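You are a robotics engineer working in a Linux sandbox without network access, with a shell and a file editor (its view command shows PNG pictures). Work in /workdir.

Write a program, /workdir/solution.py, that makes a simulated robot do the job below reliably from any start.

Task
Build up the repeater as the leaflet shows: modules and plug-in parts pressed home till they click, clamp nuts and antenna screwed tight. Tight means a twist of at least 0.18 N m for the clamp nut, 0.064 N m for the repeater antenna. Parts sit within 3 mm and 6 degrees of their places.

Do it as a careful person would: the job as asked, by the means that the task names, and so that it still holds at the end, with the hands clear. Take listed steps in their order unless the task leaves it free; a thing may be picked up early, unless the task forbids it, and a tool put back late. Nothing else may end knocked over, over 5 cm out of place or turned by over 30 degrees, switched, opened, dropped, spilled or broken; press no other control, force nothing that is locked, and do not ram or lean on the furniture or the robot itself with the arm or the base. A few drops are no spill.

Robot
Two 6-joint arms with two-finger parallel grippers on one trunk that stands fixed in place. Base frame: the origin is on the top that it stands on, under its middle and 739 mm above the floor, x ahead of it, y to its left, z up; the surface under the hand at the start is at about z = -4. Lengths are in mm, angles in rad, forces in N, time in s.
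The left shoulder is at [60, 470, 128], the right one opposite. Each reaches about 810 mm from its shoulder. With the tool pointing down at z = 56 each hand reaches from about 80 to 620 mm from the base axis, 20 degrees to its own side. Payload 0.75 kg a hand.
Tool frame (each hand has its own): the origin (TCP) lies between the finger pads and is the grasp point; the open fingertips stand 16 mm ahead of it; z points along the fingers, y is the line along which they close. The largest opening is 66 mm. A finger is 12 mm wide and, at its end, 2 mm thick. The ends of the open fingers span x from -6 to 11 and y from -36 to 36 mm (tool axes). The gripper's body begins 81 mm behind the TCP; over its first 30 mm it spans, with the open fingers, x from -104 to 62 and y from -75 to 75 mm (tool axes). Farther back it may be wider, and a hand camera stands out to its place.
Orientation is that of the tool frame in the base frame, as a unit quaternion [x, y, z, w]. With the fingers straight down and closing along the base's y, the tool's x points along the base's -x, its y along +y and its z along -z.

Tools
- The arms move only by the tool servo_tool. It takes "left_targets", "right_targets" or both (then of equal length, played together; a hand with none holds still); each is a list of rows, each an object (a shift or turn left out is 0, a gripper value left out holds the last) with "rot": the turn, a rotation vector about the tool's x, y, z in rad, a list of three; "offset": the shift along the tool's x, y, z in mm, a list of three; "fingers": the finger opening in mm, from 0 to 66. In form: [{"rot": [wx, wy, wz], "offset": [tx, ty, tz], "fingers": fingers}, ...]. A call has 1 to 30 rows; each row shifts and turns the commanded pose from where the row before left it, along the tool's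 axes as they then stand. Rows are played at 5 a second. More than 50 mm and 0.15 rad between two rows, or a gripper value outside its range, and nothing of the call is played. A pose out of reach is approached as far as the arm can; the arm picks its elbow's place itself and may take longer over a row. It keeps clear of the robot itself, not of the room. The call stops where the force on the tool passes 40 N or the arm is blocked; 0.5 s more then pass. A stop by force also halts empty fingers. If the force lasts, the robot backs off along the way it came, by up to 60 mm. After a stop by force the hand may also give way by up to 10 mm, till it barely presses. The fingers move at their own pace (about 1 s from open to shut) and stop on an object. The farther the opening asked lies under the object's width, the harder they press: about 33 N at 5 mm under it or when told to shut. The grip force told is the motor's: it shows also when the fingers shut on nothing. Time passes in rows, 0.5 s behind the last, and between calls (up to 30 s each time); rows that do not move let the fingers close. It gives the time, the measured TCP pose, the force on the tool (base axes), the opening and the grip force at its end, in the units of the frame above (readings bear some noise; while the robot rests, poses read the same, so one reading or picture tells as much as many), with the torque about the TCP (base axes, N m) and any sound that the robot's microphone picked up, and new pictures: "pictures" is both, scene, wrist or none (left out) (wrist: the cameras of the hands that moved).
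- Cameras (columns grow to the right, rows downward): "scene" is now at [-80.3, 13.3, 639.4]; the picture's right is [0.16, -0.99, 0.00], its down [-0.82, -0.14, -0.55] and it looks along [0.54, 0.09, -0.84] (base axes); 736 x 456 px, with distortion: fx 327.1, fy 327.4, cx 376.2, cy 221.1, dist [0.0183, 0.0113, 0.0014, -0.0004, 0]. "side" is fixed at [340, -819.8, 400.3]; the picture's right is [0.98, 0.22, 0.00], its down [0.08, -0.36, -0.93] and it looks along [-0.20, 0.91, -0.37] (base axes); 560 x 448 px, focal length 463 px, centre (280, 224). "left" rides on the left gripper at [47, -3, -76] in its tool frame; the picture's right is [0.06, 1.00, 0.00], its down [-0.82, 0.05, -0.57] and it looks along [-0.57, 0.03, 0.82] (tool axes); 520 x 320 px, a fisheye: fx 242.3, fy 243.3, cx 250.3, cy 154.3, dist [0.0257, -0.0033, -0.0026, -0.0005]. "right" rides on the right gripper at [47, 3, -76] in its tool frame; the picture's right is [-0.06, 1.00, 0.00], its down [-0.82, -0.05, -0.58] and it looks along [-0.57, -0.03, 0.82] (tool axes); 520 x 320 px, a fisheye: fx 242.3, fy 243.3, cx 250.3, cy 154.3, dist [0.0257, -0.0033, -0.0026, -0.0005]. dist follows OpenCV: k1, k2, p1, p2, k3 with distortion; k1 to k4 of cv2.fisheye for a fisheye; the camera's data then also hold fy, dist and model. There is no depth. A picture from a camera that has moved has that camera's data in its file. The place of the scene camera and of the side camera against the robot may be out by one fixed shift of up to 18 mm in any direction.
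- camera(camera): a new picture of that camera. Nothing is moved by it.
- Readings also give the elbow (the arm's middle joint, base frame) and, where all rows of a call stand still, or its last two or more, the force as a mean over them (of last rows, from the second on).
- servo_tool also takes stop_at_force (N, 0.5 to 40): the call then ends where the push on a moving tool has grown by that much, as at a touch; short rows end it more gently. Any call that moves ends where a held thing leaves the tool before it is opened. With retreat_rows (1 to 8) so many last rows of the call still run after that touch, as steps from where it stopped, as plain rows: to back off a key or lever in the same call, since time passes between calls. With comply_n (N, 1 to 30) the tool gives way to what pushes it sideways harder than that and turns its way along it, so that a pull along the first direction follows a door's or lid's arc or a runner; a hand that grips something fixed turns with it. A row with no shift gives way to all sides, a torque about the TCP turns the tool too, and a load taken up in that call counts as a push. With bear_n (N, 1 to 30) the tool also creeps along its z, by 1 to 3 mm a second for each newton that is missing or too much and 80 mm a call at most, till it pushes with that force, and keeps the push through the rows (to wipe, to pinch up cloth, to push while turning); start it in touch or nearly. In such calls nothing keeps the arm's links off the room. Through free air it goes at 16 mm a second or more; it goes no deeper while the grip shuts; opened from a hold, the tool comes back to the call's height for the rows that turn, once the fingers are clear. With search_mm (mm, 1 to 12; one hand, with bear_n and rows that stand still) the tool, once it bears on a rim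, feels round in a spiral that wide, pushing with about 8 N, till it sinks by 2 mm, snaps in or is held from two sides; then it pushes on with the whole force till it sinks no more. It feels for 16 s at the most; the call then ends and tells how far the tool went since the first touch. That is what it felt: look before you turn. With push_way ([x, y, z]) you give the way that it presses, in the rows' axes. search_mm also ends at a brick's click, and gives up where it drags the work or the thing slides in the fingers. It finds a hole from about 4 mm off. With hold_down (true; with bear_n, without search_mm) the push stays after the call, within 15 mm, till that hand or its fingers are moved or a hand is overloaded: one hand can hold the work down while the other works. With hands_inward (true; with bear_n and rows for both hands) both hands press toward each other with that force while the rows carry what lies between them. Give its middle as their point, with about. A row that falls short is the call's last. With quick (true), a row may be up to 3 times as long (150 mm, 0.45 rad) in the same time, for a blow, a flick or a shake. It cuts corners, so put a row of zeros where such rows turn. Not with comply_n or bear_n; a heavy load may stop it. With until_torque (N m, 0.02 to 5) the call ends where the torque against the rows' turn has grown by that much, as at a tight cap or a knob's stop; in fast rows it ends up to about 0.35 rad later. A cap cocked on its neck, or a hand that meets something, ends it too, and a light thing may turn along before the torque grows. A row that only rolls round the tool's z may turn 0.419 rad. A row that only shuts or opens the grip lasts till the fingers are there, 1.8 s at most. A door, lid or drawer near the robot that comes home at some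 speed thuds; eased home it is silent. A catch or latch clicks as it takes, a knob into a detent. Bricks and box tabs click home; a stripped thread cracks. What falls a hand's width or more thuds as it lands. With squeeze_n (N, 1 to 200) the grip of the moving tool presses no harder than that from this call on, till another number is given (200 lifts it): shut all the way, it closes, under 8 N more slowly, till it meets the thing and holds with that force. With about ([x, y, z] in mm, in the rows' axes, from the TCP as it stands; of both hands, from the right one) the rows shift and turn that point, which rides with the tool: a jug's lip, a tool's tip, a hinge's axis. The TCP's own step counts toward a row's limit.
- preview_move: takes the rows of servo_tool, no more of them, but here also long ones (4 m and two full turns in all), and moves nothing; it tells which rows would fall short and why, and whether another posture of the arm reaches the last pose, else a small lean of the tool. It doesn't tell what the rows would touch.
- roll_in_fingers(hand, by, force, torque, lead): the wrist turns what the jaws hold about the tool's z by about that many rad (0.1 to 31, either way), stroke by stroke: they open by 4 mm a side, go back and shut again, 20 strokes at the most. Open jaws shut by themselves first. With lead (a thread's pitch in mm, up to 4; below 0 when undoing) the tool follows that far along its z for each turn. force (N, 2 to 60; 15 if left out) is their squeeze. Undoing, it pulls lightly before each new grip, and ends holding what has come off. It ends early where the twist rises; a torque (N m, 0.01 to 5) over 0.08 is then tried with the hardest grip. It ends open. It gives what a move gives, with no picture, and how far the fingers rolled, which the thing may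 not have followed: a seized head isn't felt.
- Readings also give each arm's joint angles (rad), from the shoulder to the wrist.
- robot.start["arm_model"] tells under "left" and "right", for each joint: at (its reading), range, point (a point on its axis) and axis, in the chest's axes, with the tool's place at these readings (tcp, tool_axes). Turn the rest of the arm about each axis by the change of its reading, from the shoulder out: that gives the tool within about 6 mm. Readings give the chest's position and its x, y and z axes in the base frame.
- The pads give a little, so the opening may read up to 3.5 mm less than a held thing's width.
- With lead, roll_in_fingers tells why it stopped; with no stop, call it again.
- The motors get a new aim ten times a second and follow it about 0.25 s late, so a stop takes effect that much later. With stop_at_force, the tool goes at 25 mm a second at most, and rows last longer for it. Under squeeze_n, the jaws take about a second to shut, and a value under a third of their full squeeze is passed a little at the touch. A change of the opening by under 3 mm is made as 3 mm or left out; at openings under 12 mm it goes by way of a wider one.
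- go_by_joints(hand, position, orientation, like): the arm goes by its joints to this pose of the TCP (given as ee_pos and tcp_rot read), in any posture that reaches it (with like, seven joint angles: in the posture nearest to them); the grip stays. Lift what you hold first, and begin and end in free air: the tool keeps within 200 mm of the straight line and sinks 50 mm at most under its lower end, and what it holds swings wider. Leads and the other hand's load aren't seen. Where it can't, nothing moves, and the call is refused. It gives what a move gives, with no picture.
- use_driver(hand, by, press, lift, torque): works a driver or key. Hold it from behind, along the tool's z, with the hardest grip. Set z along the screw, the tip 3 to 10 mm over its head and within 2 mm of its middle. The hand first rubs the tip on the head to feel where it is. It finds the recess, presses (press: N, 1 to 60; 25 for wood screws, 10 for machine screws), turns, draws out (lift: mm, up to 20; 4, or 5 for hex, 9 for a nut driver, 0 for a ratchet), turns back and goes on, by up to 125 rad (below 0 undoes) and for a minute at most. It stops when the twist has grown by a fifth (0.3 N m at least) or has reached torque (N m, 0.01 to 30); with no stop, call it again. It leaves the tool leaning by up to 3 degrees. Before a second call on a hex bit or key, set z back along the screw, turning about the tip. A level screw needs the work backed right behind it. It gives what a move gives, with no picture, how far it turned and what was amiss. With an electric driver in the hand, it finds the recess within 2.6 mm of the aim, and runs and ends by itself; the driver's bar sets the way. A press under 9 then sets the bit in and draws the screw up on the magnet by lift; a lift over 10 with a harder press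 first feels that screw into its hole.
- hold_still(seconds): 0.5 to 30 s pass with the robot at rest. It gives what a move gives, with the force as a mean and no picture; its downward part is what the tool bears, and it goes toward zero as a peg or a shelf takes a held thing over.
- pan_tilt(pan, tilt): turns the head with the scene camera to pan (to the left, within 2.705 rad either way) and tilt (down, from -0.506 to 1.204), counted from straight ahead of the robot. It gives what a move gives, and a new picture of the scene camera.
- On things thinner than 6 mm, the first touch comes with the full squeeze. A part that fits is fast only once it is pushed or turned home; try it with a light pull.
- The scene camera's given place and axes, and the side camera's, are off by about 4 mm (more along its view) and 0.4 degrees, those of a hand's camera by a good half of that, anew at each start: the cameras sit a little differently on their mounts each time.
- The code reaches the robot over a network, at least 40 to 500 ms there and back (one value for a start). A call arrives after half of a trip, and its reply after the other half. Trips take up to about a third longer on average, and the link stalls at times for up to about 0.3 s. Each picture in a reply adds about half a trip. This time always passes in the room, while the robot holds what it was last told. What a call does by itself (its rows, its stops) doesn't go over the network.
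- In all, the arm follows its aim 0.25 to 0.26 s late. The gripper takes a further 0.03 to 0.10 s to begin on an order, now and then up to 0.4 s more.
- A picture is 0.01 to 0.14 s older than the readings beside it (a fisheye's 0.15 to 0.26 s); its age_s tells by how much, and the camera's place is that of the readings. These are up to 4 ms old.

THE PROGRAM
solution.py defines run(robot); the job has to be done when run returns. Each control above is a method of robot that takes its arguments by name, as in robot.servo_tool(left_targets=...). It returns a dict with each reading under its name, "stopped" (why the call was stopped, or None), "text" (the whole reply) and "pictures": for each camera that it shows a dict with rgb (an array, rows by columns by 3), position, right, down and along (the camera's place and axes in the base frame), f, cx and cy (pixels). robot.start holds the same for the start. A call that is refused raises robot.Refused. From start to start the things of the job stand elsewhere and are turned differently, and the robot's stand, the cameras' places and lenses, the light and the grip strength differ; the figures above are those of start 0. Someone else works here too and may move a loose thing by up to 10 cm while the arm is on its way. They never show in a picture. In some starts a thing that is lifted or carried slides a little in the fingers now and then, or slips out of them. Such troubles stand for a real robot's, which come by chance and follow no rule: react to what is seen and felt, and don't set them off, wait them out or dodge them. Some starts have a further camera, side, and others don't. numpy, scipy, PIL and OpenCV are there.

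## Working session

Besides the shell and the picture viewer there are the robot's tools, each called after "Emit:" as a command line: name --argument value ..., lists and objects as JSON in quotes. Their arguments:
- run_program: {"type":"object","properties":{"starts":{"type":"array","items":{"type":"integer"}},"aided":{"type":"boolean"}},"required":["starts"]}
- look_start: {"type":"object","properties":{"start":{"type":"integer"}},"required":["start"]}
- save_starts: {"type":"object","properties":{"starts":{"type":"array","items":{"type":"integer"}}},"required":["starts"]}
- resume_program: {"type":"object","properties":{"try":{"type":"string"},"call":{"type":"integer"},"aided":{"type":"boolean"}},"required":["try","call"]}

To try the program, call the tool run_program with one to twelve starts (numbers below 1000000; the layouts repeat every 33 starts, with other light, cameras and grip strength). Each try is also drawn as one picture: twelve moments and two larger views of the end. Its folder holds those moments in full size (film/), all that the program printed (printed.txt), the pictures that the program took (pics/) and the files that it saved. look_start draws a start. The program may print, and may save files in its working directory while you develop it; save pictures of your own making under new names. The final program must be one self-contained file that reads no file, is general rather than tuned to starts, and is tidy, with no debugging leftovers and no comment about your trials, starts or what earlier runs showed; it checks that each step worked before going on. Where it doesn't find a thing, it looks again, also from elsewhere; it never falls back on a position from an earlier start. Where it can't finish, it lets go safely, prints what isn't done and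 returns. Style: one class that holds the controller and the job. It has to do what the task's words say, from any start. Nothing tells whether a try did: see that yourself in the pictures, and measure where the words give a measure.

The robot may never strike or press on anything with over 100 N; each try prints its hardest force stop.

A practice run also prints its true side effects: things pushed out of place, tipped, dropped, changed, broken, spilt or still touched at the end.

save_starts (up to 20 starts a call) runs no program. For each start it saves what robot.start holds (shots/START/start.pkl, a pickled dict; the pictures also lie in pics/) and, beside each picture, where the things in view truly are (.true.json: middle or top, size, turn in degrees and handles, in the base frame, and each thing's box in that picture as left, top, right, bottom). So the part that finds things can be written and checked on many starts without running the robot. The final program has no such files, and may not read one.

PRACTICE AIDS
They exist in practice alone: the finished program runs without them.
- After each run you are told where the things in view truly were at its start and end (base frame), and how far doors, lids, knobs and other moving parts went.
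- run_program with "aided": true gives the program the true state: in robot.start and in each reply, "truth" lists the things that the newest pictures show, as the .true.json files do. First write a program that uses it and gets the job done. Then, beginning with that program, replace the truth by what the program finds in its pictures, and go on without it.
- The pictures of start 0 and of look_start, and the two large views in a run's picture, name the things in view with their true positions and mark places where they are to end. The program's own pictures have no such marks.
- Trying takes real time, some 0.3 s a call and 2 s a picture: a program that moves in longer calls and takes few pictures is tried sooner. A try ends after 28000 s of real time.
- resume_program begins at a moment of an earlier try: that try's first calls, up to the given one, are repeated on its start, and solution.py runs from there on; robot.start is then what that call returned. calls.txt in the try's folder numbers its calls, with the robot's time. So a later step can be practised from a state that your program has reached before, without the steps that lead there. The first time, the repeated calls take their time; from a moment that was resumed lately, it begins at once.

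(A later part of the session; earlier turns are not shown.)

```bash
cd /workdir && cat src/p6_class.py src/p6b_search.py
```

```text
# ---------------------------------------------------------------- the job

# What the pictures calibrate: the joints' zeros, the cameras' mounts and the places of bench, chassis and tray.
ZEROS = {"left": slice(0, 6), "right": slice(6, 12)}
MOUNTS = {"left": slice(12, 18), "right": slice(18, 24)}
BENCH_PLACE, CHASSIS_PLACE, TRAY_PLACE = slice(24, 28), slice(28, 31), slice(31, 34)
FIRST_DOUBT = np.r_[[0.012, 0.012, 0.012, 0.035, 0.035, 0.035] * 2, [2, 2, 2, 0.004, 0.004, 0.004] * 2,
                    12, 12, 6, 0.04, 7, 7, 0.03, 0.1, 0.1, 0.001]
DRIFT = np.r_[[0.0003] * 12, [0.03, 0.03, 0.03, 0.0001, 0.0001, 0.0001] * 2,
              0.02, 0.02, 0.02, 0, 0.15, 0.15, 0.001, 0.1, 0.1, 0.0005]
SHOVE = np.array([12, 12, 0.06])
OPEN, PICK_GAPE, SEAT_GAPE = 66.0, 12.0, 3.0
REGRASP, ATTEMPTS = 4.0, 8
LEVER = np.array([1, 1, 1, 150, 150, 150])
TORQUES, PITCH, STROKE = {"nut": 0.18, "antenna": 0.064}, 1.0, 5.3
# Points of the bench that each hand looks at in a survey, and its bearing in degrees.
OUTLOOKS = {"right": [(330, -150, 0), (150, 30, 180), (300, 160, 120), (390, 240, 40), (420, 10, 90)],
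            "left": [(60, -150, 0), (20, 80, 180), (-60, 0, -90), (-150, -140, -90), (-280, 80, -60), (-450, 0, 0)]}


class RepeaterJob:
    """Drives the robot and builds the repeater."""

    def __init__(self, robot):
        self.robot, self.reading = robot, robot.start
        self.state, self.doubt = np.zeros(len(FIRST_DOUBT)), np.diag(FIRST_DOUBT ** 2)
        self.aims = dict.fromkeys(HANDS)
        self.senses = {hand: np.zeros(6) for hand in HANDS}
        self.push, self.clicked, self.jolted = 0.0, False, set()
        self.goals, self.mounts, self.dice = {}, {}, np.random.default_rng(0)
        self.parts, self.pads = kit(), []
        self.held = self.grip = self.busy = None
        self.grips, self.shares = [], []

    # ------------------------------------------------------------ where things are

    def read_pose(self, hand):
        return pose_of(self.reading[f"{hand}_ee_pos"], Rotation.from_quat(self.reading[f"{hand}_tcp_rot"]).as_matrix())

    def joints(self, hand):
        return joints_for(hand, self.read_pose(hand)) + self.state[ZEROS[hand]]

    def tool(self, hand):
        return tool_at(hand, self.joints(hand))

    def opening(self, hand):
        return self.reading[f"{hand}_grip_width"]

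    def bench(self, state=None):
        x, y, z, yaw = (self.state if state is None else state)[BENCH_PLACE]
        return shift(x, y, z) @ turn("z", yaw)

    def chassis(self, state=None):
        x, y, yaw = (self.state if state is None else state)[CHASSIS_PLACE]
        return self.bench(state) @ shift(x, y) @ turn("z", yaw)

    def tray(self, state=None):
        x, y, yaw = (self.state if state is None else state)[TRAY_PLACE]
        return self.bench(state) @ shift(*TRAY_AT + (x, y, 0)) @ turn("z", yaw) @ shift(*-TRAY_AT)

    def bodies(self, without=None):
        """Everything that stands in the way, as (model, pose) pairs."""
        bench = self.bench()
        fixed = [(TABLE, bench), (TRAY, self.tray()), (ROOM, bench), (OTHER_KIT, bench), (CHASSIS, self.chassis()),
                 (LEAFLET, bench @ LEAFLET_AT), (STAND, np.eye(4)), *ARM_BASES, *self.pads]
        return fixed + [(part.model, part.pose) for part in self.parts
                        if part.pose is not None and part is not without and part is not self.held]

    def hiders(self, without=None):
        """What may hide things from a camera, as (model, pose) pairs."""
        return [(CHASSIS, self.chassis()), (TRAY, self.tray()), (TABLE, shift(z=-3) @ self.bench()),
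                *((shape, shift(z=-3) @ pose) for shape, pose in self.pads)] + [
            (part.model, part.pose) for part in self.parts if part.pose is not None and part is not without]

    def own_room(self, hand, joints, width):
        """How much nearer to the arm's base the robot, which goes by its readings, would let the hand come."""
        tools = tool_at(hand, joints - self.state[ZEROS[hand]])
        return clearance(balls_at(tools, np.r_[HAND_BALLS, finger_balls(width)]), ARM_BASES, 40.0) - 10

    def room_at(self, hand, joints, width, bodies):
        """How much room the arm has at each of these joint angles; less than none where it would pick another posture."""
        _, fore, tool = arm_frames(hand, joints)
        balls = [balls_at(tool, np.r_[HAND_BALLS, finger_balls(width)]), balls_at(fore, FOREARM_BALLS)]
        if self.held:
            balls.append(balls_at(tool @ self.grip, self.held.balls))
        room = np.minimum(clearance(np.concatenate(balls, -2), bodies), self.own_room(hand, joints, width))
        return np.where(abs(joints_for(hand, tool) - joints).max(-1) < 0.01, room, -99)

    # ------------------------------------------------------------ moving

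    def play(self, hand, path, fingers=None, push=0.0, **options):
        """Moves along true joint angles, one row each, and ends pushing down with about this force."""
        if self.aims[hand] is None:
            self.take_aim(hand)
        rows = []
        for goal, self.push in zip(path, np.linspace(self.push, push, len(path) + 1)[1:]):
            self.senses[hand] = np.clip(self.senses[hand] + (goal - self.goals[hand]) / 0.0007, -1, 1)
            self.goals[hand] = goal
            for pose in between(self.aims[hand], self.aim_for(hand, goal), 49, 0.148):
                step = step_of(inverse(self.aims[hand]) @ pose)
                if norm(step[:3]) < 0.6 and norm(step[3:]) < 0.006:
                    rows.append({})
                else:
                    rows.append({"offset": step[:3].tolist(), "rot": step[3:].tolist()})
                    self.aims[hand] = pose
        if fingers is not None:
            rows[0]["fingers"] = float(fingers)
        chunks = np.array_split(rows, (len(rows) + 29) // 30)
        for chunk in chunks:
            extra = options if chunk is chunks[-1] else {**options, "pictures": "none"}
            self.command("servo_tool", **{f"{hand}_targets": list(chunk)}, **extra)
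            if self.reading["stopped"]:
                raise RuntimeError(self.reading["stopped"])
            if "out of reach" in self.reading["text"]:
                self.jolted.add(hand)
                if norm(self.lag(hand) * LEVER) > 10 + push:
                    self.take_aim(hand)
                    raise RuntimeError("out of reach")

    def command(self, control, **arguments):
        """Calls a control and keeps its reply. After a stop the commanded poses are the measured ones."""
        self.reading = getattr(self.robot, control)(**arguments)
        self.clicked |= any("heard" in line and ("snap" in line or "click" in line)
                            for line in self.reading["text"].splitlines())
        if self.reading["stopped"]:
            self.push, self.jolted = 0.0, set(HANDS)
            for hand in HANDS:
                self.aims[hand], self.goals[hand] = self.read_pose(hand), self.joints(hand)

    def aim_for(self, hand, goal):
        """The pose to command so that the joints, with their sag and friction, come to the goal."""
        sag = sag_of(hand, goal, self.push)
        trail = (FRICTION + FRICTION_SHARE * abs(sag)) * self.senses[hand]
        return tool_at(hand, goal - self.state[ZEROS[hand]] - sag + trail)

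    def take_aim(self, hand):
        """Sets the commanded pose, from which rows count, to a known one."""
        self.goals[hand], self.senses[hand] = self.joints(hand), np.zeros(6)
        aim = self.aims[hand] = self.aim_for(hand, self.goals[hand])
        self.jolted.discard(hand)
        self.command("go_by_joints", hand=hand, position=aim[:3, 3].tolist(), like=list(self.reading[f"{hand}_joint angles"]),
                     orientation=Rotation.from_matrix(aim[:3, :3]).as_quat().tolist())

    def lag(self, hand):
        """The step from the tool's goal to where it is."""
        return difference(self.tool(hand), tool_at(hand, self.goals[hand]))

    def trim(self, hand):
        """Learns from where a move through free air ended."""
        lag = self.lag(hand)
        self.aims[hand] = nudged(self.aims[hand], lag * np.clip(norm(lag * LEVER) / 7, 0.3, 0.9))
        if norm(lag * LEVER) > 9:
            self.jolted.add(hand)

    def settle(self, hand):
        """Brings the tool nearer to its goal, from a little above it, if it has come to rest off it."""
        goal = tool_at(hand, self.goals[hand])
        for _ in range(2):
            if 2.5 < norm(self.lag(hand)[:3]) < 10:
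                self.glide(hand, shift(z=8 + max(self.lag(hand)[2], 0)) @ goal, 2, 2)
                self.trim(hand)
                self.glide(hand, goal, 1.5, 2)
        if norm(self.lag(hand)[:3]) > 5:
            raise RuntimeError("the fingers are blocked")

    def route(self, hand, goal):
        """The shortest free path of joint angles to the goal, by way of some postures around the straight one."""
        if joint_room(goal) < -0.1:
            raise RuntimeError("out of reach")
        ends, bodies, width = np.array([self.joints(hand), goal]), self.bodies(), self.opening(hand)
        tools = tool_at(hand, ends)
        ends = joints_for(hand, tools)
        rooms = self.room_at(hand, ends, width, bodies)

        def free(start, end):
            dense = np.linspace(start, end, 2 * len(joint_path(start, end)) + 1)
            away = norm(tool_at(hand, dense)[:, None, :3, 3] - tools[:, :3, 3])
            return (self.room_at(hand, dense, width, bodies) >= np.minimum((rooms - 1.5 + 0.15 * away).min(1), 15)).all()

        scatter = self.dice.random((3, 150, 6))
        near = ends[0] + scatter[0] * (goal - ends[0]) + scatter[1] - 0.5 + scatter[2, :, :1] * (0, -0.7, 0, 0, 0, 0)
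        near = np.vstack([joints_for(hand, shift(z=z) @ tools) for z in (40, 90, 160)] + [PARKED, near])
        near = np.clip(near, JOINTS_LOW, JOINTS_HIGH)
        stops = np.r_[ends, near[self.room_at(hand, near, width, bodies) > 8]]
        lengths, tested = rows_for(stops[:, None] - stops) + 3, set()
        for _ in range(400):
            before, way = csgraph.dijkstra(lengths, indices=1, return_predecessors=True)[1], [0]
            if before[0] < 0:
                break
            while way[-1] != 1:
                way.append(before[way[-1]])
            legs = list(zip(way, way[1:]))
            blocked = [(a, b) for a, b in legs if (a, b) not in tested and not free(stops[a], stops[b])]
            if not blocked:
                return np.vstack([[*joint_path(stops[a], stops[b]), stops[b]] for a, b in legs])
            tested.update(legs)
            for a, b in blocked:
                lengths[a, b] = lengths[b, a] = 0
        raise RuntimeError("no free way for the arm")

    def travel(self, hand, goal, **options):
        """Takes a hand to these joint angles, after the other one has made room."""
        if self.busy != hand:
            self.park()
        self.busy = hand
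        if hand in self.jolted:
            self.take_aim(hand)
        self.play(hand, [*self.route(hand, goal), goal], **options)
        self.trim(hand)

    def glide(self, hand, pose, stride=12, rests=0, **options):
        """Moves the tool straight to a pose, by the stride in each row."""
        path = joints_for(hand, between(tool_at(hand, self.goals[hand]), pose, stride))
        if joint_room(path).min() < -0.1:
            raise RuntimeError("out of reach")
        self.play(hand, [*path] + [path[-1]] * rests, **options)

    def relax(self, hand, push=0.0, goal=None, **options):
        """Lets the arm rest without strain where it is, or at joint angles nearby."""
        self.goals[hand], self.senses[hand] = self.joints(hand) if goal is None else goal, np.zeros(6)
        self.play(hand, [self.goals[hand]] * 2, push=push, **options)

    def fingers(self, hand, width, **options):
        self.command("servo_tool", **{f"{hand}_targets": [{"fingers": float(width)}, {}]}, **options)

    # ------------------------------------------------------------ seeing

    def camera_of(self, view, state, jitter=np.zeros(6)):
        """The true pose of a view's camera by a calibration."""
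        if view.hand is None:
            return nudged(view.given, jitter)
        tool = tool_at(view.hand, view.joints + state[ZEROS[view.hand]] + jitter)
        return tool @ nudged(self.mounts[view.hand], state[MOUNTS[view.hand]])

    def last_view(self, camera):
        """The view of the last reply, with the robot's own parts marked as not clear."""
        view = make_view(self.reading["pictures"][camera])
        view.hand, view.given = camera if camera in HANDS else None, view.pose
        if view.hand:
            view.joints = joints_for(camera, self.read_pose(camera))
            view.pose = self.camera_of(view, self.state)
            if self.held:
                self.held.pose = self.tool(camera) @ self.grip
            corners = place(inverse(view.pose) @ self.tool(camera), finger_corners(self.opening(camera), FINGER[:, 0]))
            cover(view, np.concatenate([corners[:, 1:], corners[:, :-1]], 2).reshape(-1, 8, 3), 3)
        return view

    def register(self, view, tries=3):
        """Finds the view's true pose by the chassis and the tray, and learns from it."""
        size = len(self.state)
        self.doubt = self.doubt + np.diag(DRIFT ** 2)
        jitter = (0.0008 + 0.08 * stretch(view.joints), 0.0008) if view.hand else (7, 0.007)
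        root = np.diag(np.r_[np.zeros(size), np.repeat(jitter, 3)])
        root[:size, :size] = np.linalg.cholesky(self.doubt)
        hiders = self.hiders()
        modules = [(part, self.hiders(part)) for part in self.parts if part.seated and part.kind == "module"]

        def sights_at(x):
            state = self.state + x[:size]
            camera, chassis = self.camera_of(view, state, x[size:]), self.chassis(state)
            return [sight_of(view, CHASSIS, chassis, camera, hiders[1:]),
                    sight_of(view, TRAY, self.tray(state), camera, hiders[:1] + hiders[2:]),
                    *(sight_of(view, part.model, chassis @ part.seat, camera, others) for part, others in modules)]

        result = fit(sights_at, root, tries)
        for own, sights in ((CHASSIS_PLACE, np.arange(len(modules) + 2) != 1), (TRAY_PLACE, [1])):
            if view.hand and result.found[sights].sum() < 0.5 * result.sought[sights].sum() - 5:
                shoved = fit(sights_at, np.c_[root, np.eye(len(root))[:, own] * SHOVE], tries)
                result = shoved if shoved.share > result.share + 0.1 else result
        good = result.share > 0.55 and result.found.sum() > 40
        if good:
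            self.state, self.doubt = self.state + result.x[:size], result.cov[:size, :size]
            view.pose = self.camera_of(view, self.state, result.x[size:])
            for part in self.parts:
                part.pose = self.chassis() @ part.seat if part.seated else part.pose
        return good

    def find_mounts(self):
        """Finds where each hand's camera sits by the fingers in its first picture."""
        for hand in HANDS:
            view = make_view(self.reading["pictures"][hand])
            mount = self.mounts[hand] = inverse(self.read_pose(hand)) @ view.pose
            fingers, own = fingers_model(self.opening(hand)), MOUNTS[hand]
            result = fit(lambda x: [sight_of(view, fingers, np.eye(4), nudged(mount, x))], FIRST_DOUBT[own])
            if result.share > 0.6:
                self.state[own], self.doubt[own, own] = result.x, result.cov

    def find_bench(self, view):
        """Finds the dark chassis beside the light tray."""
        x, y = np.meshgrid(np.arange(-160, 441, 4), np.arange(-120, 121, 4))
        pattern = np.float32((abs(x - TRAY_AT[0]) < 120) & (abs(y - TRAY_AT[1]) < 105)) - 0.4 * ((abs(x) < 135) & (abs(y) < 75))
        xs, ys, guesses = np.arange(-700, 900, 4), np.arange(0, 760, 4), []
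        for yaw in np.arange(-120, -59, 3) * DEG:
            frame = shift(z=20) @ turn("z", yaw)
            scores = cv2.matchTemplate(plan_of(view, frame, xs, ys)[0].mean(2), np.float32(pattern), cv2.TM_CCOEFF_NORMED)
            guesses += [(scores[j, i], *place(frame, at(xs[i] + 160, ys[j] + 120, -25)), yaw)
                        for j, i in np.argwhere(scores == ndimage.maximum_filter(scores, 15))]
        for _, *self.state[BENCH_PLACE] in sorted(guesses, reverse=True)[:25]:
            if self.register(view, 6):
                return True
        self.state[BENCH_PLACE] = 0
        return False

    def park(self):
        """Takes the arms out of the way."""
        for hand in HANDS:
            if hand not in self.goals:
                start = self.joints(hand)
                raised = start - (0, 0.2, 0, 0, 0, 0)
                self.play(hand, np.r_[joint_path(start, raised), joint_path(raised, PARKED)], fingers=OPEN)
        if self.busy:
            self.travel(self.busy, PARKED, fingers=OPEN)
            self.busy = None

    def look_at(self, hands, point, distance, side=EZ, bearing=None, without=None):
        """Takes a picture of a point, from as near to the given side as an arm can; None if none can."""
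        yaw, pitch, roll, farther = (a.ravel() for a in np.meshgrid(
            np.arange(0, 360, 20) * DEG, np.arange(-72, 49, 12) * DEG, (-0.4, 0, 0.4), (0, 40, 90)))
        gaze, reach = at(-np.sin(20 * DEG), 0, np.cos(20 * DEG)), distance + farther
        poses = shift(*point) @ turn("z", yaw) @ turn("y", np.pi - pitch) @ turn("x", roll)
        sides = -poses[:, :3, :3] @ gaze
        poses = poses @ shift(*-(HAND_CAMERA + np.outer(reach, gaze)).T)
        cost = 8 * norm(sides - unit(side)) + abs(roll) + 0.04 * farther + (0 if bearing is None else abs(wrap(yaw - bearing)))
        options, bodies = [], self.bodies()
        for hand in hands:
            joints = joints_for(hand, poses)
            costs = (cost + 0.3 * abs(joints - self.joints(hand)).sum(1) + 12 * stretch(joints)
                     + 0.01 * norm(point - SHOULDERS[hand]))
            order = [k for k in np.argsort(costs) if joint_room(joints[k]) > 0]
            for batch in np.array_split(order, len(order) // 60 + 1) if order else ():
                rays = point + sides[batch, None] * np.linspace(15, reach[batch], 20).T[..., None]
                good = batch[(self.room_at(hand, joints[batch], OPEN, bodies) > 18)
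                             & (clearance(np.concatenate([rays, 0 * rays[..., :1]], -1), self.bodies(without)) > 2)]
                if len(good):
                    options.append((costs[good[0]], hand, joints[good[0]]))
                    break
        if not options:
            return None
        _, hand, joints = min(options)
        self.travel(hand, joints, fingers=OPEN, pictures="wrist")
        view = self.last_view(hand)
        self.register(view)
        return view

    # ------------------------------------------------------------ finding the parts

    def supports(self):
        return [(TABLE, self.bench()), *self.hiders()[:2], *self.pads,
                *((part.model, part.pose) for part in self.parts if part.seated and part.kind == "module")]

    def feet(self, part, point):
        """Points near this one at each height at which the part may rest there."""
        around = point + max(0.4 * np.median(part.size), 12) * np.array([0 * EX, EX, -EX, EY, -EY])
        levels = on_top(around, self.supports())[:, 2]
        if part.kind == "bar":
            return [at(*point[:2], z) for z in np.unique([levels.max(), *self.bench()[2, 3] + (0, BAR_REST)])]
        stacked = np.maximum(levels, on_top(around, self.hiders(part))[:, 2])
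        return [at(*point[:2], z) for z in np.unique([*levels, stacked[0], stacked.max()])]

    def survey(self):
        """Looks the whole bench over with the head's camera and the hands', each time from other sides."""
        self.park()
        self.command("pan_tilt", pan=0.1, tilt=1.1)
        scene, again = self.last_view("scene"), self.state[BENCH_PLACE].any()
        if again:
            self.register(scene)
        elif not self.find_bench(scene):
            raise RuntimeError("the chassis and the tray are not seen")
        views = []
        for hand, outlooks in OUTLOOKS.items():
            for x, y, bearing in outlooks + again * self.dice.uniform(-50, 50, np.shape(outlooks)):
                views.append(self.look_at([hand], place(self.bench(), at(x, y, 10)), 300, bearing=bearing * DEG))
        for view in filter(None, views):
            view.pose = self.camera_of(view, self.state)
        return [scene, *filter(None, views)]

    def search(self, parts, views):
        """Gives each of these parts the pose that the views bear out best, or else only a trace of where it may be."""
        hints = {}
        for part in parts:
            hints[part.name] = [place(frame, point) for frame, point in ((part.pose, part.middle), (self.tray(), part.holder))
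                                if frame is not None and point is not None]
            part.pose = None
        x, y = np.meshgrid(np.arange(-600, 720, GRID), np.arange(-420, 360, GRID))
        ground = on_top(place(self.bench(), np.dstack([x, y, 0 * x])), self.supports())
        parts = sorted(parts, key=lambda part: (part.size.max() < 100, part.holder is None, PAINTS[part.paint] is None,
                                                -part.size.max()))
        for height, group in itertools.groupby(parts, lambda part: 22 if part.size.max() > 100 else 8):
            drapes = [drape(view, ground + height * EZ, self.bodies()[1:]) for view in views]
            for part in group:
                cells = [np.unravel_index(norm((ground - point)[..., :2]).argmin(), x.shape) for point in hints[part.name]]
                others = [(other.model, other.pose) for other in self.parts if other.pose is not None
                          and (PAINTS[part.paint] is None or other.paint == part.paint)]
                cells = [(i, j) for i, j in (*cells, *blobs(paint_map(drapes, ground, part.paint), part, 24))
                         if all(norm(ground[i, j, :2] - point[:2]) > 22 for point in part.ruled_out)
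                         and clearance(np.r_[ground[i, j] + height * EZ, 0][None], others) > 2]
                best, part.trace = 0.4, shift(*ground[cells[0]]) @ part.rests[0] if cells else None
                for (rank, (i, j)), choice in itertools.product(enumerate(cells), range(min(len(views), 2))):
                    if best > 0.84 - 0.005 * rank:
                        break
                    view = views[np.argsort([-weights[i - 2:i + 3, j - 2:j + 3].sum() for _, weights in drapes])[choice]]
                    result = recognise([view], part, self.feet(part, ground[i, j]), 1.3 * height, self.hiders(part))
                    if result.belief - 0.005 * rank > best:
                        best, part.pose = result.belief - 0.005 * rank + 0.04, result.pose
                for view in views:
                    view.slopes.clear()

    def take_stock(self):
        """Finds the bench, the parts and the pad that the clamp bar lies on."""
        self.search(self.parts, self.survey())
        for part in self.parts:
            if part.kind == "bar" and part.pose is not None:
                pose = shift(*part.pose[:2, 3], self.bench()[2, 3] + BAR_REST) @ turn("z", heading(part.pose[:2, 0]))
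                self.pads = [(BAR_PAD, pose)]

    def inspect(self, part, views):
        """Looks closely at a part where it is thought to be, from more sides till it is clear how it lies."""
        looks, sides = [], []
        standing = self.chassis() @ part.seat @ shift(z=part.proud)
        for count in range(5):
            point = place(part.pose, part.middle)
            toward = unit(min((shoulder - point for shoulder in SHOULDERS.values()), key=norm)) - 1.3 * sum(sides)
            aslant = max(unit(part.sides @ part.pose[:3, :3].T), key=lambda side: side[:2] @ toward[:2] - 9 * (side[2] < 0.2))
            sides.append(aslant if count or on_end(part, part.pose) else EZ)
            view = self.look_at(HANDS, point, 125 + part.size.max() / 2, sides[-1], without=part)
            if view is None:
                break
            looks.append(view)
            guesses = [pose for pose in (part.pose, standing) if norm(place(pose, part.middle) - point) < 30]
            result = recognise(looks[-3:], part, self.feet(part, point), 14, self.hiders(part), guesses)
            if result.belief < min(0.36 + 0.1 * count, 0.54):
                break
            part.pose = result.pose
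            if result.belief > (0.56 if count else 0.78) and (result.sure or self.in_seat(part)):
                self.check_neighbours(part, view)
                part.ruled_out.clear()
                return True
        views += looks[-1:]
        return False

    def check_neighbours(self, part, view):
        """Brings the poses of the other loose parts in a close view up to date."""
        for other in self.parts:
            if other is part or other.seated or other.pose is None or norm((other.pose - view.pose)[:3, 3]) > 260:
                continue
            last, result = other.pose, refit([view], other, other.pose, RESTING * 1.5, self.hiders(other))
            if result.sought[0] > 20 and result.share > 0.55:
                other.pose = result.pose
            elif result.sought[0] > 20 and result.share < 0.3:
                self.search([other], [view])
                if other.pose is None or norm((other.pose - last)[:3, 3]) > 130:
                    other.pose = last

    def locate(self, part):
        """Finds a part: where it was last, else nearby, else anywhere on the bench."""
        views, last = [], part.pose

        def found(tries):
            for _ in range(tries * bool(views)):
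                self.search([part], views)
                if part.pose is None:
                    return False
                point = place(part.pose, part.middle)
                if self.inspect(part, views):
                    return True
                part.ruled_out.append(point)
            return False

        if last is not None:
            if self.inspect(part, views):
                return
            point = on_top(place(last, part.middle[None]), self.supports())[0]
            views += filter(None, [self.look_at(HANDS, point, 260, bearing=bearing) for bearing in (-1.6, 1.6)])
            if found(2):
                return
        views = self.survey()
        self.search([other for other in self.parts if not other.seated], views)
        if not found(4):
            part.ruled_out = part.ruled_out[1:] if part.pose is not None else []
            part.pose = None
            raise RuntimeError("it is not seen")
```

```bash
cd /workdir && cat src/p8_handle.py src/p9_job.py
```

```text
    # ------------------------------------------------------------ handling

    def check_grip(self, hand):
        """Finds in the last picture how the held part sits in the fingers. A single unclear picture is passed over."""
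        part, tool = self.held, self.tool(hand)
        view = make_view(self.reading["pictures"][hand])
        view.pose, view.leniency = tool @ nudged(self.mounts[hand], self.state[MOUNTS[hand]]), 0.5
        result, slid = find_grip(view, part, tool, self.grips, max(self.shares[-2:]))
        self.shares.append(result.share)
        if max(self.shares[-2:]) < 0.4 or self.opening(hand) < 3:
            raise RuntimeError("it is not seen in the fingers")
        if result.share >= 0.4:
            # The outline of the dark knob tells little of its distance.
            pose = plumbed(view, part, result.pose, tool @ self.grips[0]) if part.kind == "knob" else result.pose
            self.grip = inverse(tool) @ pose
            if slid:
                self.grips[1:] = *self.grips[1:][-1:], self.grip
        part.pose = tool @ self.grip

    def pick(self, part, move):
        """Takes the part up. Grasps like this one count as a little worse from now on, so that a new attempt differs."""
        hand, grasps = move.hand, part.grasps
        alike = (grasps.poses[:, :3, 2] @ (part.twins @ move.grasp)[:, :3, 2].T).max(1) > 0.96
        grasps.costs = grasps.costs + 0.6 * (alike & (grasps.widths == move.width))
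        self.travel(hand, joints_for(hand, part.pose @ move.grasp @ shift(z=-STANDOFF)), fingers=OPEN, pictures="wrist")
        view = self.last_view(hand)
        view.leniency = 0.4
        result = refit([view], part, part.pose, RESTING * 1.5, self.hiders(part))
        if result.found[0] < 0.5 * result.sought[0] - 3:
            raise RuntimeError("it is not where it was")
        if result.share > 0.5 and result.sought[0] > 10:
            part.pose = result.pose
        goal = part.pose @ move.grasp
        self.glide(hand, goal @ shift(z=-STANDOFF + 8), 3, fingers=min(move.width + PICK_GAPE, OPEN))
        self.trim(hand)
        self.glide(hand, goal, 6, 2)
        self.settle(hand)
        self.fingers(hand, 0)
        if abs(self.opening(hand) - move.width + 1) > 4:
            raise RuntimeError("the fingers did not close on it")
        grip = inverse(self.tool(hand)) @ part.pose
        grip[1, 3] -= place(grip, move.grasp[:3, 3])[1]
        self.held, self.grip = part, grip @ inverse(move.twin)
        self.grips, self.shares = [self.grip], [0.72]
        self.glide(hand, shift(z=part.lift) @ goal, 8, 2, pictures="wrist")
        self.check_grip(hand)

    def let_go(self, hand, gape):
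        """Opens the fingers by the gape and draws them back."""
        self.relax(hand, 1.0)
        part, self.held = self.held, None
        part.pose = self.tool(hand) @ self.grip
        self.fingers(hand, min(self.opening(hand) + gape + 1, OPEN))

    def put(self, part, hand, pose):
        self.travel(hand, joints_for(hand, shift(z=25) @ pose @ inverse(self.grip)), pictures="wrist")
        self.check_grip(hand)
        self.check_room(hand, pose)
        goal = pose @ inverse(self.grip)
        self.glide(hand, shift(z=7) @ goal, 6)
        self.trim(hand)
        self.glide(hand, shift(z=-1.5) @ goal, 3)
        self.let_go(hand, PICK_GAPE)
        part.pose = pose
        self.glide(hand, goal @ shift(z=-STANDOFF), 8)

    def lay_down(self, part, hand):
        """Sets the held part on the table, as low as its grip allows."""
        rests = turn("y", np.pi + np.arange(-75, 76, 3) * DEG) @ self.grip
        rests[:, :3, 3] -= place(rests, part.middle)
        rests[:, 2, 3] -= place(rests, part.balls[:, :3])[..., 2].min(1)
        stops = self.stops_for(part, rests)
        joints = joints_for(hand, np.array([stops, shift(z=40) @ stops, stops @ inverse(self.grip) @ shift(z=-STANDOFF) @ self.grip])
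                            @ inverse(self.grip))
        cost = (20 * place(stops, part.middle)[:, 2] / part.size.max() + 0.01 * rows_for(joints[0] - self.joints(hand))
                + 20 * np.maximum(0.2 - joint_room(joints).min(0), 0))
        order, bodies = np.argsort(cost), self.bodies(part)
        order = order[joint_room(joints[:, order]).min(0) > -0.05]
        for batch in np.array_split(order, len(order) // 100 + 1):
            good = batch[self.room_at(hand, joints[0, batch], min(self.opening(hand) + PICK_GAPE, OPEN), bodies) > -0.5]
            if len(good):
                return self.put(part, hand, stops[good[0]])
        raise RuntimeError("there is no room to set it down")

    def drag(self, part):
        """Drags a part that can't be gripped into the open, with the shut fingertips on its top."""
        touch = self.plan_drag(part)
        hand, end, push = touch.hand, shift(*touch.way) @ touch.pose, 15 if part.size.max() > 100 else 6
        self.travel(hand, joints_for(hand, shift(z=30) @ touch.pose), fingers=0)
        self.glide(hand, shift(z=3) @ touch.pose, 3)
        self.glide(hand, touch.pose, 2, 3, push=push)
        self.glide(hand, end, 4, 2, push=push)
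        part.pose = shift(*(touch.way + self.lag(hand)[:3])[:2]) @ part.pose
        self.glide(hand, shift(z=30) @ end, 8)

    def find_seat(self, part, hand):
        """The part's seat, as the last picture shows it from where the hand is reckoned to be."""
        view = self.last_view(hand)
        self.register(view)
        seat = self.camera_of(view, self.state) @ inverse(view.pose) @ self.chassis() @ part.seat
        if self.held:
            self.check_grip(hand)
        hosts = [host for host in self.parts[:4] if host.seated and part.kind in PLUGS
                 and abs(host.seat[0, 3] - part.seat[0, 3]) < 30]
        if hosts:
            spread = [0.8, 0.8, 0.4, 0.003, 0.003, 0.006]
            found = [refit([view], host, seat @ inverse(part.seat) @ host.seat, spread, self.hiders(host)).pose
                     @ inverse(host.seat) @ part.seat for host in hosts]
            seat = nudged(seat, np.mean([difference(pose, seat) for pose in found], 0))
        return seat

    def landing(self, part, hand, rim):
        """By the last picture: the seat, where the held part is from it, how high it stands and whether it is in."""
        seat = self.find_seat(part, hand)
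        tool = inverse(seat) @ self.tool(hand)
        miss = step_of(tool @ self.grip)
        height = miss[2] + abs(miss[[4, 3]]) @ part.size[:2] / 2
        if part.kind in TORQUES:
            entered = norm(miss[:2]) < 1.5 and abs(miss[2] - part.proud) < 2.2
        else:
            entered = height < max(rim - 3.2, part.proud + 2.3) and norm(miss[:2]) < 5
        return Record(seat=seat, miss=miss[:3], height=height, entered=entered)

    def hover(self, part, hand):
        """Brings the held part over its seat, and gives that."""
        seat = self.chassis() @ part.seat
        self.check_room(hand, shift(z=part.lift - 15) @ seat)
        self.travel(hand, joints_for(hand, shift(z=part.lift) @ seat @ inverse(self.grip)), pictures="wrist")
        seat = self.find_seat(part, hand)
        self.check_room(hand, shift(z=part.depth + 5) @ seat)
        self.glide(hand, shift(z=part.depth + 11) @ seat @ inverse(self.grip), 8, 2, pictures="wrist")
        self.trim(hand)
        return self.find_seat(part, hand)

    def check_room(self, hand, pose):
        """Makes sure that the hand can bring the held part, as that sits in the fingers now, to a pose."""
        tool = pose @ inverse(self.grip)
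        room = clearance(balls_at(tool, np.r_[HAND_BALLS, finger_balls(self.opening(hand))]), self.bodies())
        if room < -2.5 or joint_room(joints_for(hand, tool)) < -0.08:
            raise RuntimeError("it has slid too far in the fingers")

    def check_hold(self, part, hand, seat):
        """Makes sure that the part is held well enough to be seated."""
        self.check_room(hand, seat @ shift(z=part.proud))
        if clearance(np.r_[FINGER_TIP - 2 * EZ, 0][None], [(part.model, self.grip)]) > 0:
            raise RuntimeError("it hangs by its edge")

    def insert(self, part, hand):
        """Lowers the held part into its seat. Where it lands on the rim, the next likeliest place is tried."""
        seat, rim, dip = self.hover(part, hand), part.depth, 2 if part.kind in TORQUES else 6
        offsets, bias = np.stack(np.mgrid[-7:7.1:0.25, -7:7.1:0.25], -1), np.zeros(2)
        chances = (3 + norm(offsets) ** 2 / 2 + 1.2 * (offsets @ self.grip[1, :2]) ** 2) ** -2
        for _ in range(14):
            self.check_hold(part, hand, seat)
            aim = offsets.reshape(-1, 2)[ndimage.gaussian_filter(chances, 3).argmax()]
            above, near, down = seat @ shift(*aim - bias, rim + np.array([4, 3 - dip, -dip])) @ inverse(self.grip)
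            self.glide(hand, above, 2)
            if part.kind == "knob":
                self.feel(hand)
            else:
                self.glide(hand, near, 1.2)
                self.glide(hand, down, 1, 2, push=7 if part.kind in PLUGS else 1, pictures="wrist")
            bias += 0.6 * (np.clip(self.lag(hand)[:3] @ seat[:3, :2], -2.5, 2.5) - bias)
            landing = self.landing(part, hand, rim)
            if landing.entered and part.kind in PLUGS:
                self.push_home(hand, shift(z=-landing.miss[2]) @ self.tool(hand), 13, 26)
                if not self.clicked:
                    self.relax(hand, 6, pictures="wrist")
                    landing = self.landing(part, hand, rim)
            if landing.entered or self.clicked:
                break
            seat, rim = landing.seat, np.clip(landing.height, rim, part.depth + (0 if part.kind == "module" else 3))
            chances *= 1 - 0.85 * np.exp(-(norm(offsets - landing.miss[:2]) / 1.1) ** 4)
            chances *= 1 - 0.3 * np.exp(-norm(offsets - aim) ** 2)
            self.relax(hand)
            self.glide(hand, shift(z=8) @ self.tool(hand), 3)
        else:
            raise RuntimeError("it does not go in")
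        if part.kind not in PLUGS:
            self.glide(hand, landing.seat @ shift(*landing.miss[:2], part.proud) @ inverse(self.grip), 1.5, 2,
                       push=6 if part.kind == "module" else 2)
            if self.lag(hand)[2] > 7:
                raise RuntimeError("it does not go in")
        self.let_go(hand, SEAT_GAPE + 1)
        self.check_seat(part, hand)

    def feel(self, hand):
        """Lowers the held part lightly, and feels round till it sinks."""
        self.command("servo_tool", **{f"{hand}_targets": [{}] * 3}, bear_n=4, search_mm=3.5,
                     push_way=(-self.tool(hand)[2, :3]).tolist())
        self.take_aim(hand)
        self.relax(hand, 5, pictures="wrist")

    def push_home(self, hand, pose, push, hardest):
        """Pushes down toward a tool pose, harder whenever it stalls, till there is a click; gives the height left."""
        height, limit = (self.tool(hand) - pose)[2, 3], min(hardest, 32)
        while not self.clicked and height > -4 and push < hardest and norm(self.reading[f"{hand}_contact_force"]) < limit:
            self.glide(hand, shift(z=max(height - 2, 0)) @ pose, 2, 3, push=push)
            height, before = (self.tool(hand) - pose)[2, 3], height
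            push += 5 if before - height < 1.5 else 2
        return height

    def check_seat(self, part, hand):
        """Draws the open hand back, and looks whether the part stands in its seat."""
        self.glide(hand, leaned(hand, self.tool(hand) @ shift(z=-STANDOFF)), 6, 2, pictures="wrist")
        view = self.last_view(hand)
        view.leniency = 0.5
        self.register(view)
        sway = 1.5 + part.tilt * 6
        result = refit([view], part, part.pose, np.array([sway, sway, 3, part.tilt / 2, part.tilt / 2, 0.02]), self.hiders(part), 3)
        part.pose = result.pose
        if not self.clicked and not (result.share > 0.45 and self.in_seat(part)):
            raise RuntimeError("it does not stand in its seat")

    def in_seat(self, part):
        """Whether the part stands in its seat, if not yet home."""
        pose = max(inverse(self.chassis() @ part.seat) @ part.pose @ part.twins, key=lambda pose: pose[0, 0])
        foot, turned = place(pose, (part.top - part.size[2]) * EZ), step_of(pose)[3:]
        return norm(foot[:2]) < 4.5 and -5 < pose[2, 3] < part.proud + 5 and norm(turned[:2]) < part.tilt and abs(turned[2]) < 0.25

    def press(self, part):
        """Presses a part that stands in its seat home with the shut fingertips."""
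        seat = self.chassis() @ part.seat
        touch = self.plan_touch(part, seat, place(seat, min(part.top, 60) * EZ))
        if touch is None:
            raise RuntimeError("no hand can press it")
        self.travel(touch.hand, joints_for(touch.hand, shift(z=30) @ touch.pose), fingers=0)
        self.glide(touch.hand, shift(z=part.proud + 1) @ touch.pose, 3)
        height = self.push_home(touch.hand, touch.pose, 6, 50)
        self.glide(touch.hand, shift(z=30) @ touch.pose, 8)
        if not self.clicked and not -4 < height < 1:
            raise RuntimeError("it does not click")

    def roll(self, hand, angle, **options):
        """Turns the tool about its own axis."""
        count = int(abs(angle) / 0.41) + 1
        self.aims[hand], self.goals[hand] = self.aims[hand] @ turn("z", angle), self.goals[hand] + (0, 0, 0, 0, 0, angle)
        self.command("servo_tool", **{f"{hand}_targets": [{"rot": [0, 0, angle / count]}] * count}, **options)

    def stroke(self, part, hand, pose, angle, push=0.0, **options):
        """Grips a part at a tool pose, turns it and goes back open; gives whether its twist ended the turn."""
        start = joints_for(hand, leaned(hand, pose))
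        self.relax(hand, goal=start)
        self.fingers(hand, 0)
        if abs(self.opening(hand) - part.grasps.widths[0]) > 3:
            raise RuntimeError("the fingers did not close on it")
        if push:
            self.relax(hand, push, self.goals[hand])
        self.roll(hand, angle, **options)
        stop = self.reading["stopped"]
        if push and not stop:
            self.relax(hand, goal=self.goals[hand])
        self.fingers(hand, part.size[0] + PICK_GAPE)
        if stop and "torque" not in stop:
            raise RuntimeError(stop)
        if stop:
            self.take_aim(hand)
        self.roll(hand, start[5] - self.goals[hand][5])
        return bool(stop)

    def screw(self, part):
        """Runs a part down its thread and tightens it."""
        hold = shift(z=max(part.top - 24, 3.5) + FINGER_TIP[2]) @ turn("y", np.pi)
        seat, torque = self.chassis() @ part.seat, TORQUES[part.kind]
        hand = min(HANDS, key=lambda hand: norm(seat[:3, 3] - SHOULDERS[hand]))
        start = turn("z", joints_for(hand, seat @ hold)[5] + STROKE / 2) @ shift(z=np.clip((part.pose - seat)[2, 3], 0, part.proud))
        above = leaned(hand, seat @ start @ hold @ shift(z=-STANDOFF))
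        self.travel(hand, joints_for(hand, above), fingers=part.size[0] + PICK_GAPE, pictures="wrist")
        seat = self.find_seat(part, hand)
        part.pose = seat @ start
        self.glide(hand, leaned(hand, part.pose @ hold), 6, 2)
        self.settle(hand)
        for count in range(14):
            grasp = part.pose @ hold @ shift(-part.size[0] / 10)
            if (self.stroke(part, hand, part.pose @ hold, STROKE, 3.0 * (count == 0), until_torque=0.6 * torque)
                    and any(self.stroke(part, hand, grasp, 1.0, until_torque=1.05 * torque) for _ in range(4))):
                break
            part.pose[2, 3] = max(part.pose[2, 3] - PITCH * STROKE / (2 * np.pi), seat[2, 3])
        else:
            raise RuntimeError("it does not get tight")
        # A stop turns the hand back a little, so the last strokes go on till the pads slip.
        for _ in range(3):
            self.stroke(part, hand, grasp, 0.6)
        reckoned = part.pose[2, 3]
        self.check_seat(part, hand)
        if min(reckoned, part.pose[2, 3]) > seat[2, 3] + 3.4:
            raise RuntimeError("it is tight before it is down")


    # ------------------------------------------------------------ the whole job

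    def back_off(self):
        """After a mishap: frees the busy hand, and sets down what it holds."""
        hand, part = self.busy, self.held
        if hand is None:
            return
        self.relax(hand)
        if part and self.opening(hand) < 3:
            part.pose, self.held = self.tool(hand) @ self.grip, None
            middle = place(part.pose, part.middle)
            part.pose[:3, 3] += on_top(middle[None], self.supports())[0] + 10 * EZ - middle
        elif part and self.clicked:
            self.let_go(hand, 0)
        close = self.room_at(hand, self.joints(hand), self.opening(hand), self.bodies()) < 10
        if self.held:
            if close:
                self.glide(hand, leaned(hand, shift(z=part.lift - 10) @ self.tool(hand)), 6)
            self.lay_down(part, hand)
        elif close:
            self.fingers(hand, min(self.opening(hand) + 4, OPEN))
            self.glide(hand, leaned(hand, self.tool(hand) @ shift(z=-STANDOFF)), 6)

    def uncover(self, part):
        """Sets loose parts that lie on this one, or on its trace, aside; gives whether there were any."""
        moved = False
        for other in self.parts:
            pose = part.trace if part.pose is None else part.pose
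            if other is part or other.seated or other.pose is None or pose is None:
                continue
            if (clearance(balls_at(other.pose, other.balls), [(part.model, pose)]) < 12
                    and self.inspect(other, []) and (part.pose is None or lies_on(other, part))):
                move = self.plan(other, aside=True)
                if move:
                    self.pick(other, move)
                    self.put(other, move.hand, move.stop)
                    moved = True
        return moved

    def fetch(self, part):
        """Takes the part up so that it can be seated, if need be by way of the table; gives the hand."""
        for _ in range(7):
            move = self.plan(part)
            if move is None:
                self.drag(part)
                self.locate(part)
                continue
            self.pick(part, move)
            if move.stop is None:
                return move.hand
            self.put(part, move.hand, move.stop)
        raise RuntimeError("no grasp leads to its place")

    def install(self, part):
        """Takes a part from wherever it is to its seat and makes it fast."""
        if not self.clicked:
            self.uncover(part)
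            self.locate(part)
            if self.uncover(part):
                self.locate(part)
            if not self.in_seat(part):
                self.insert(part, self.fetch(part))
        if part.kind in TORQUES:
            self.screw(part)
        elif part.kind != "bar" and not self.clicked:
            self.press(part)
        part.pose, part.seated, self.clicked = self.chassis() @ part.seat, True, False

    def attempt(self, what, step, *arguments):
        """Does a step, and anew after each mishap; gives whether it got done."""
        for count in range(ATTEMPTS):
            try:
                if count:
                    self.back_off()
                step(*arguments)
                return True
            except (RuntimeError, ValueError, IndexError, cv2.error, self.robot.Refused) as trouble:
                print(f"{what}, attempt {count + 1}: {trouble}")
        return False

    def withdraw(self):
        self.back_off()
        self.park()

    def build(self):
        """Fits the parts in the leaflet's order, as far as it gets, and takes the hands away."""
        self.find_mounts()
        if self.attempt("looking round", self.take_stock):
            for part in self.parts:
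                if not self.attempt(part.name, self.install, part):
                    break
        if not self.attempt("withdrawing", self.withdraw):
            print("Not done: taking the hands away.")
        undone = [part.name for part in self.parts if not part.seated]
        print(f"Not done: {', '.join(undone)}." if undone else "The repeater is built up.")


def run(robot):
    RepeaterJob(robot).build()
```

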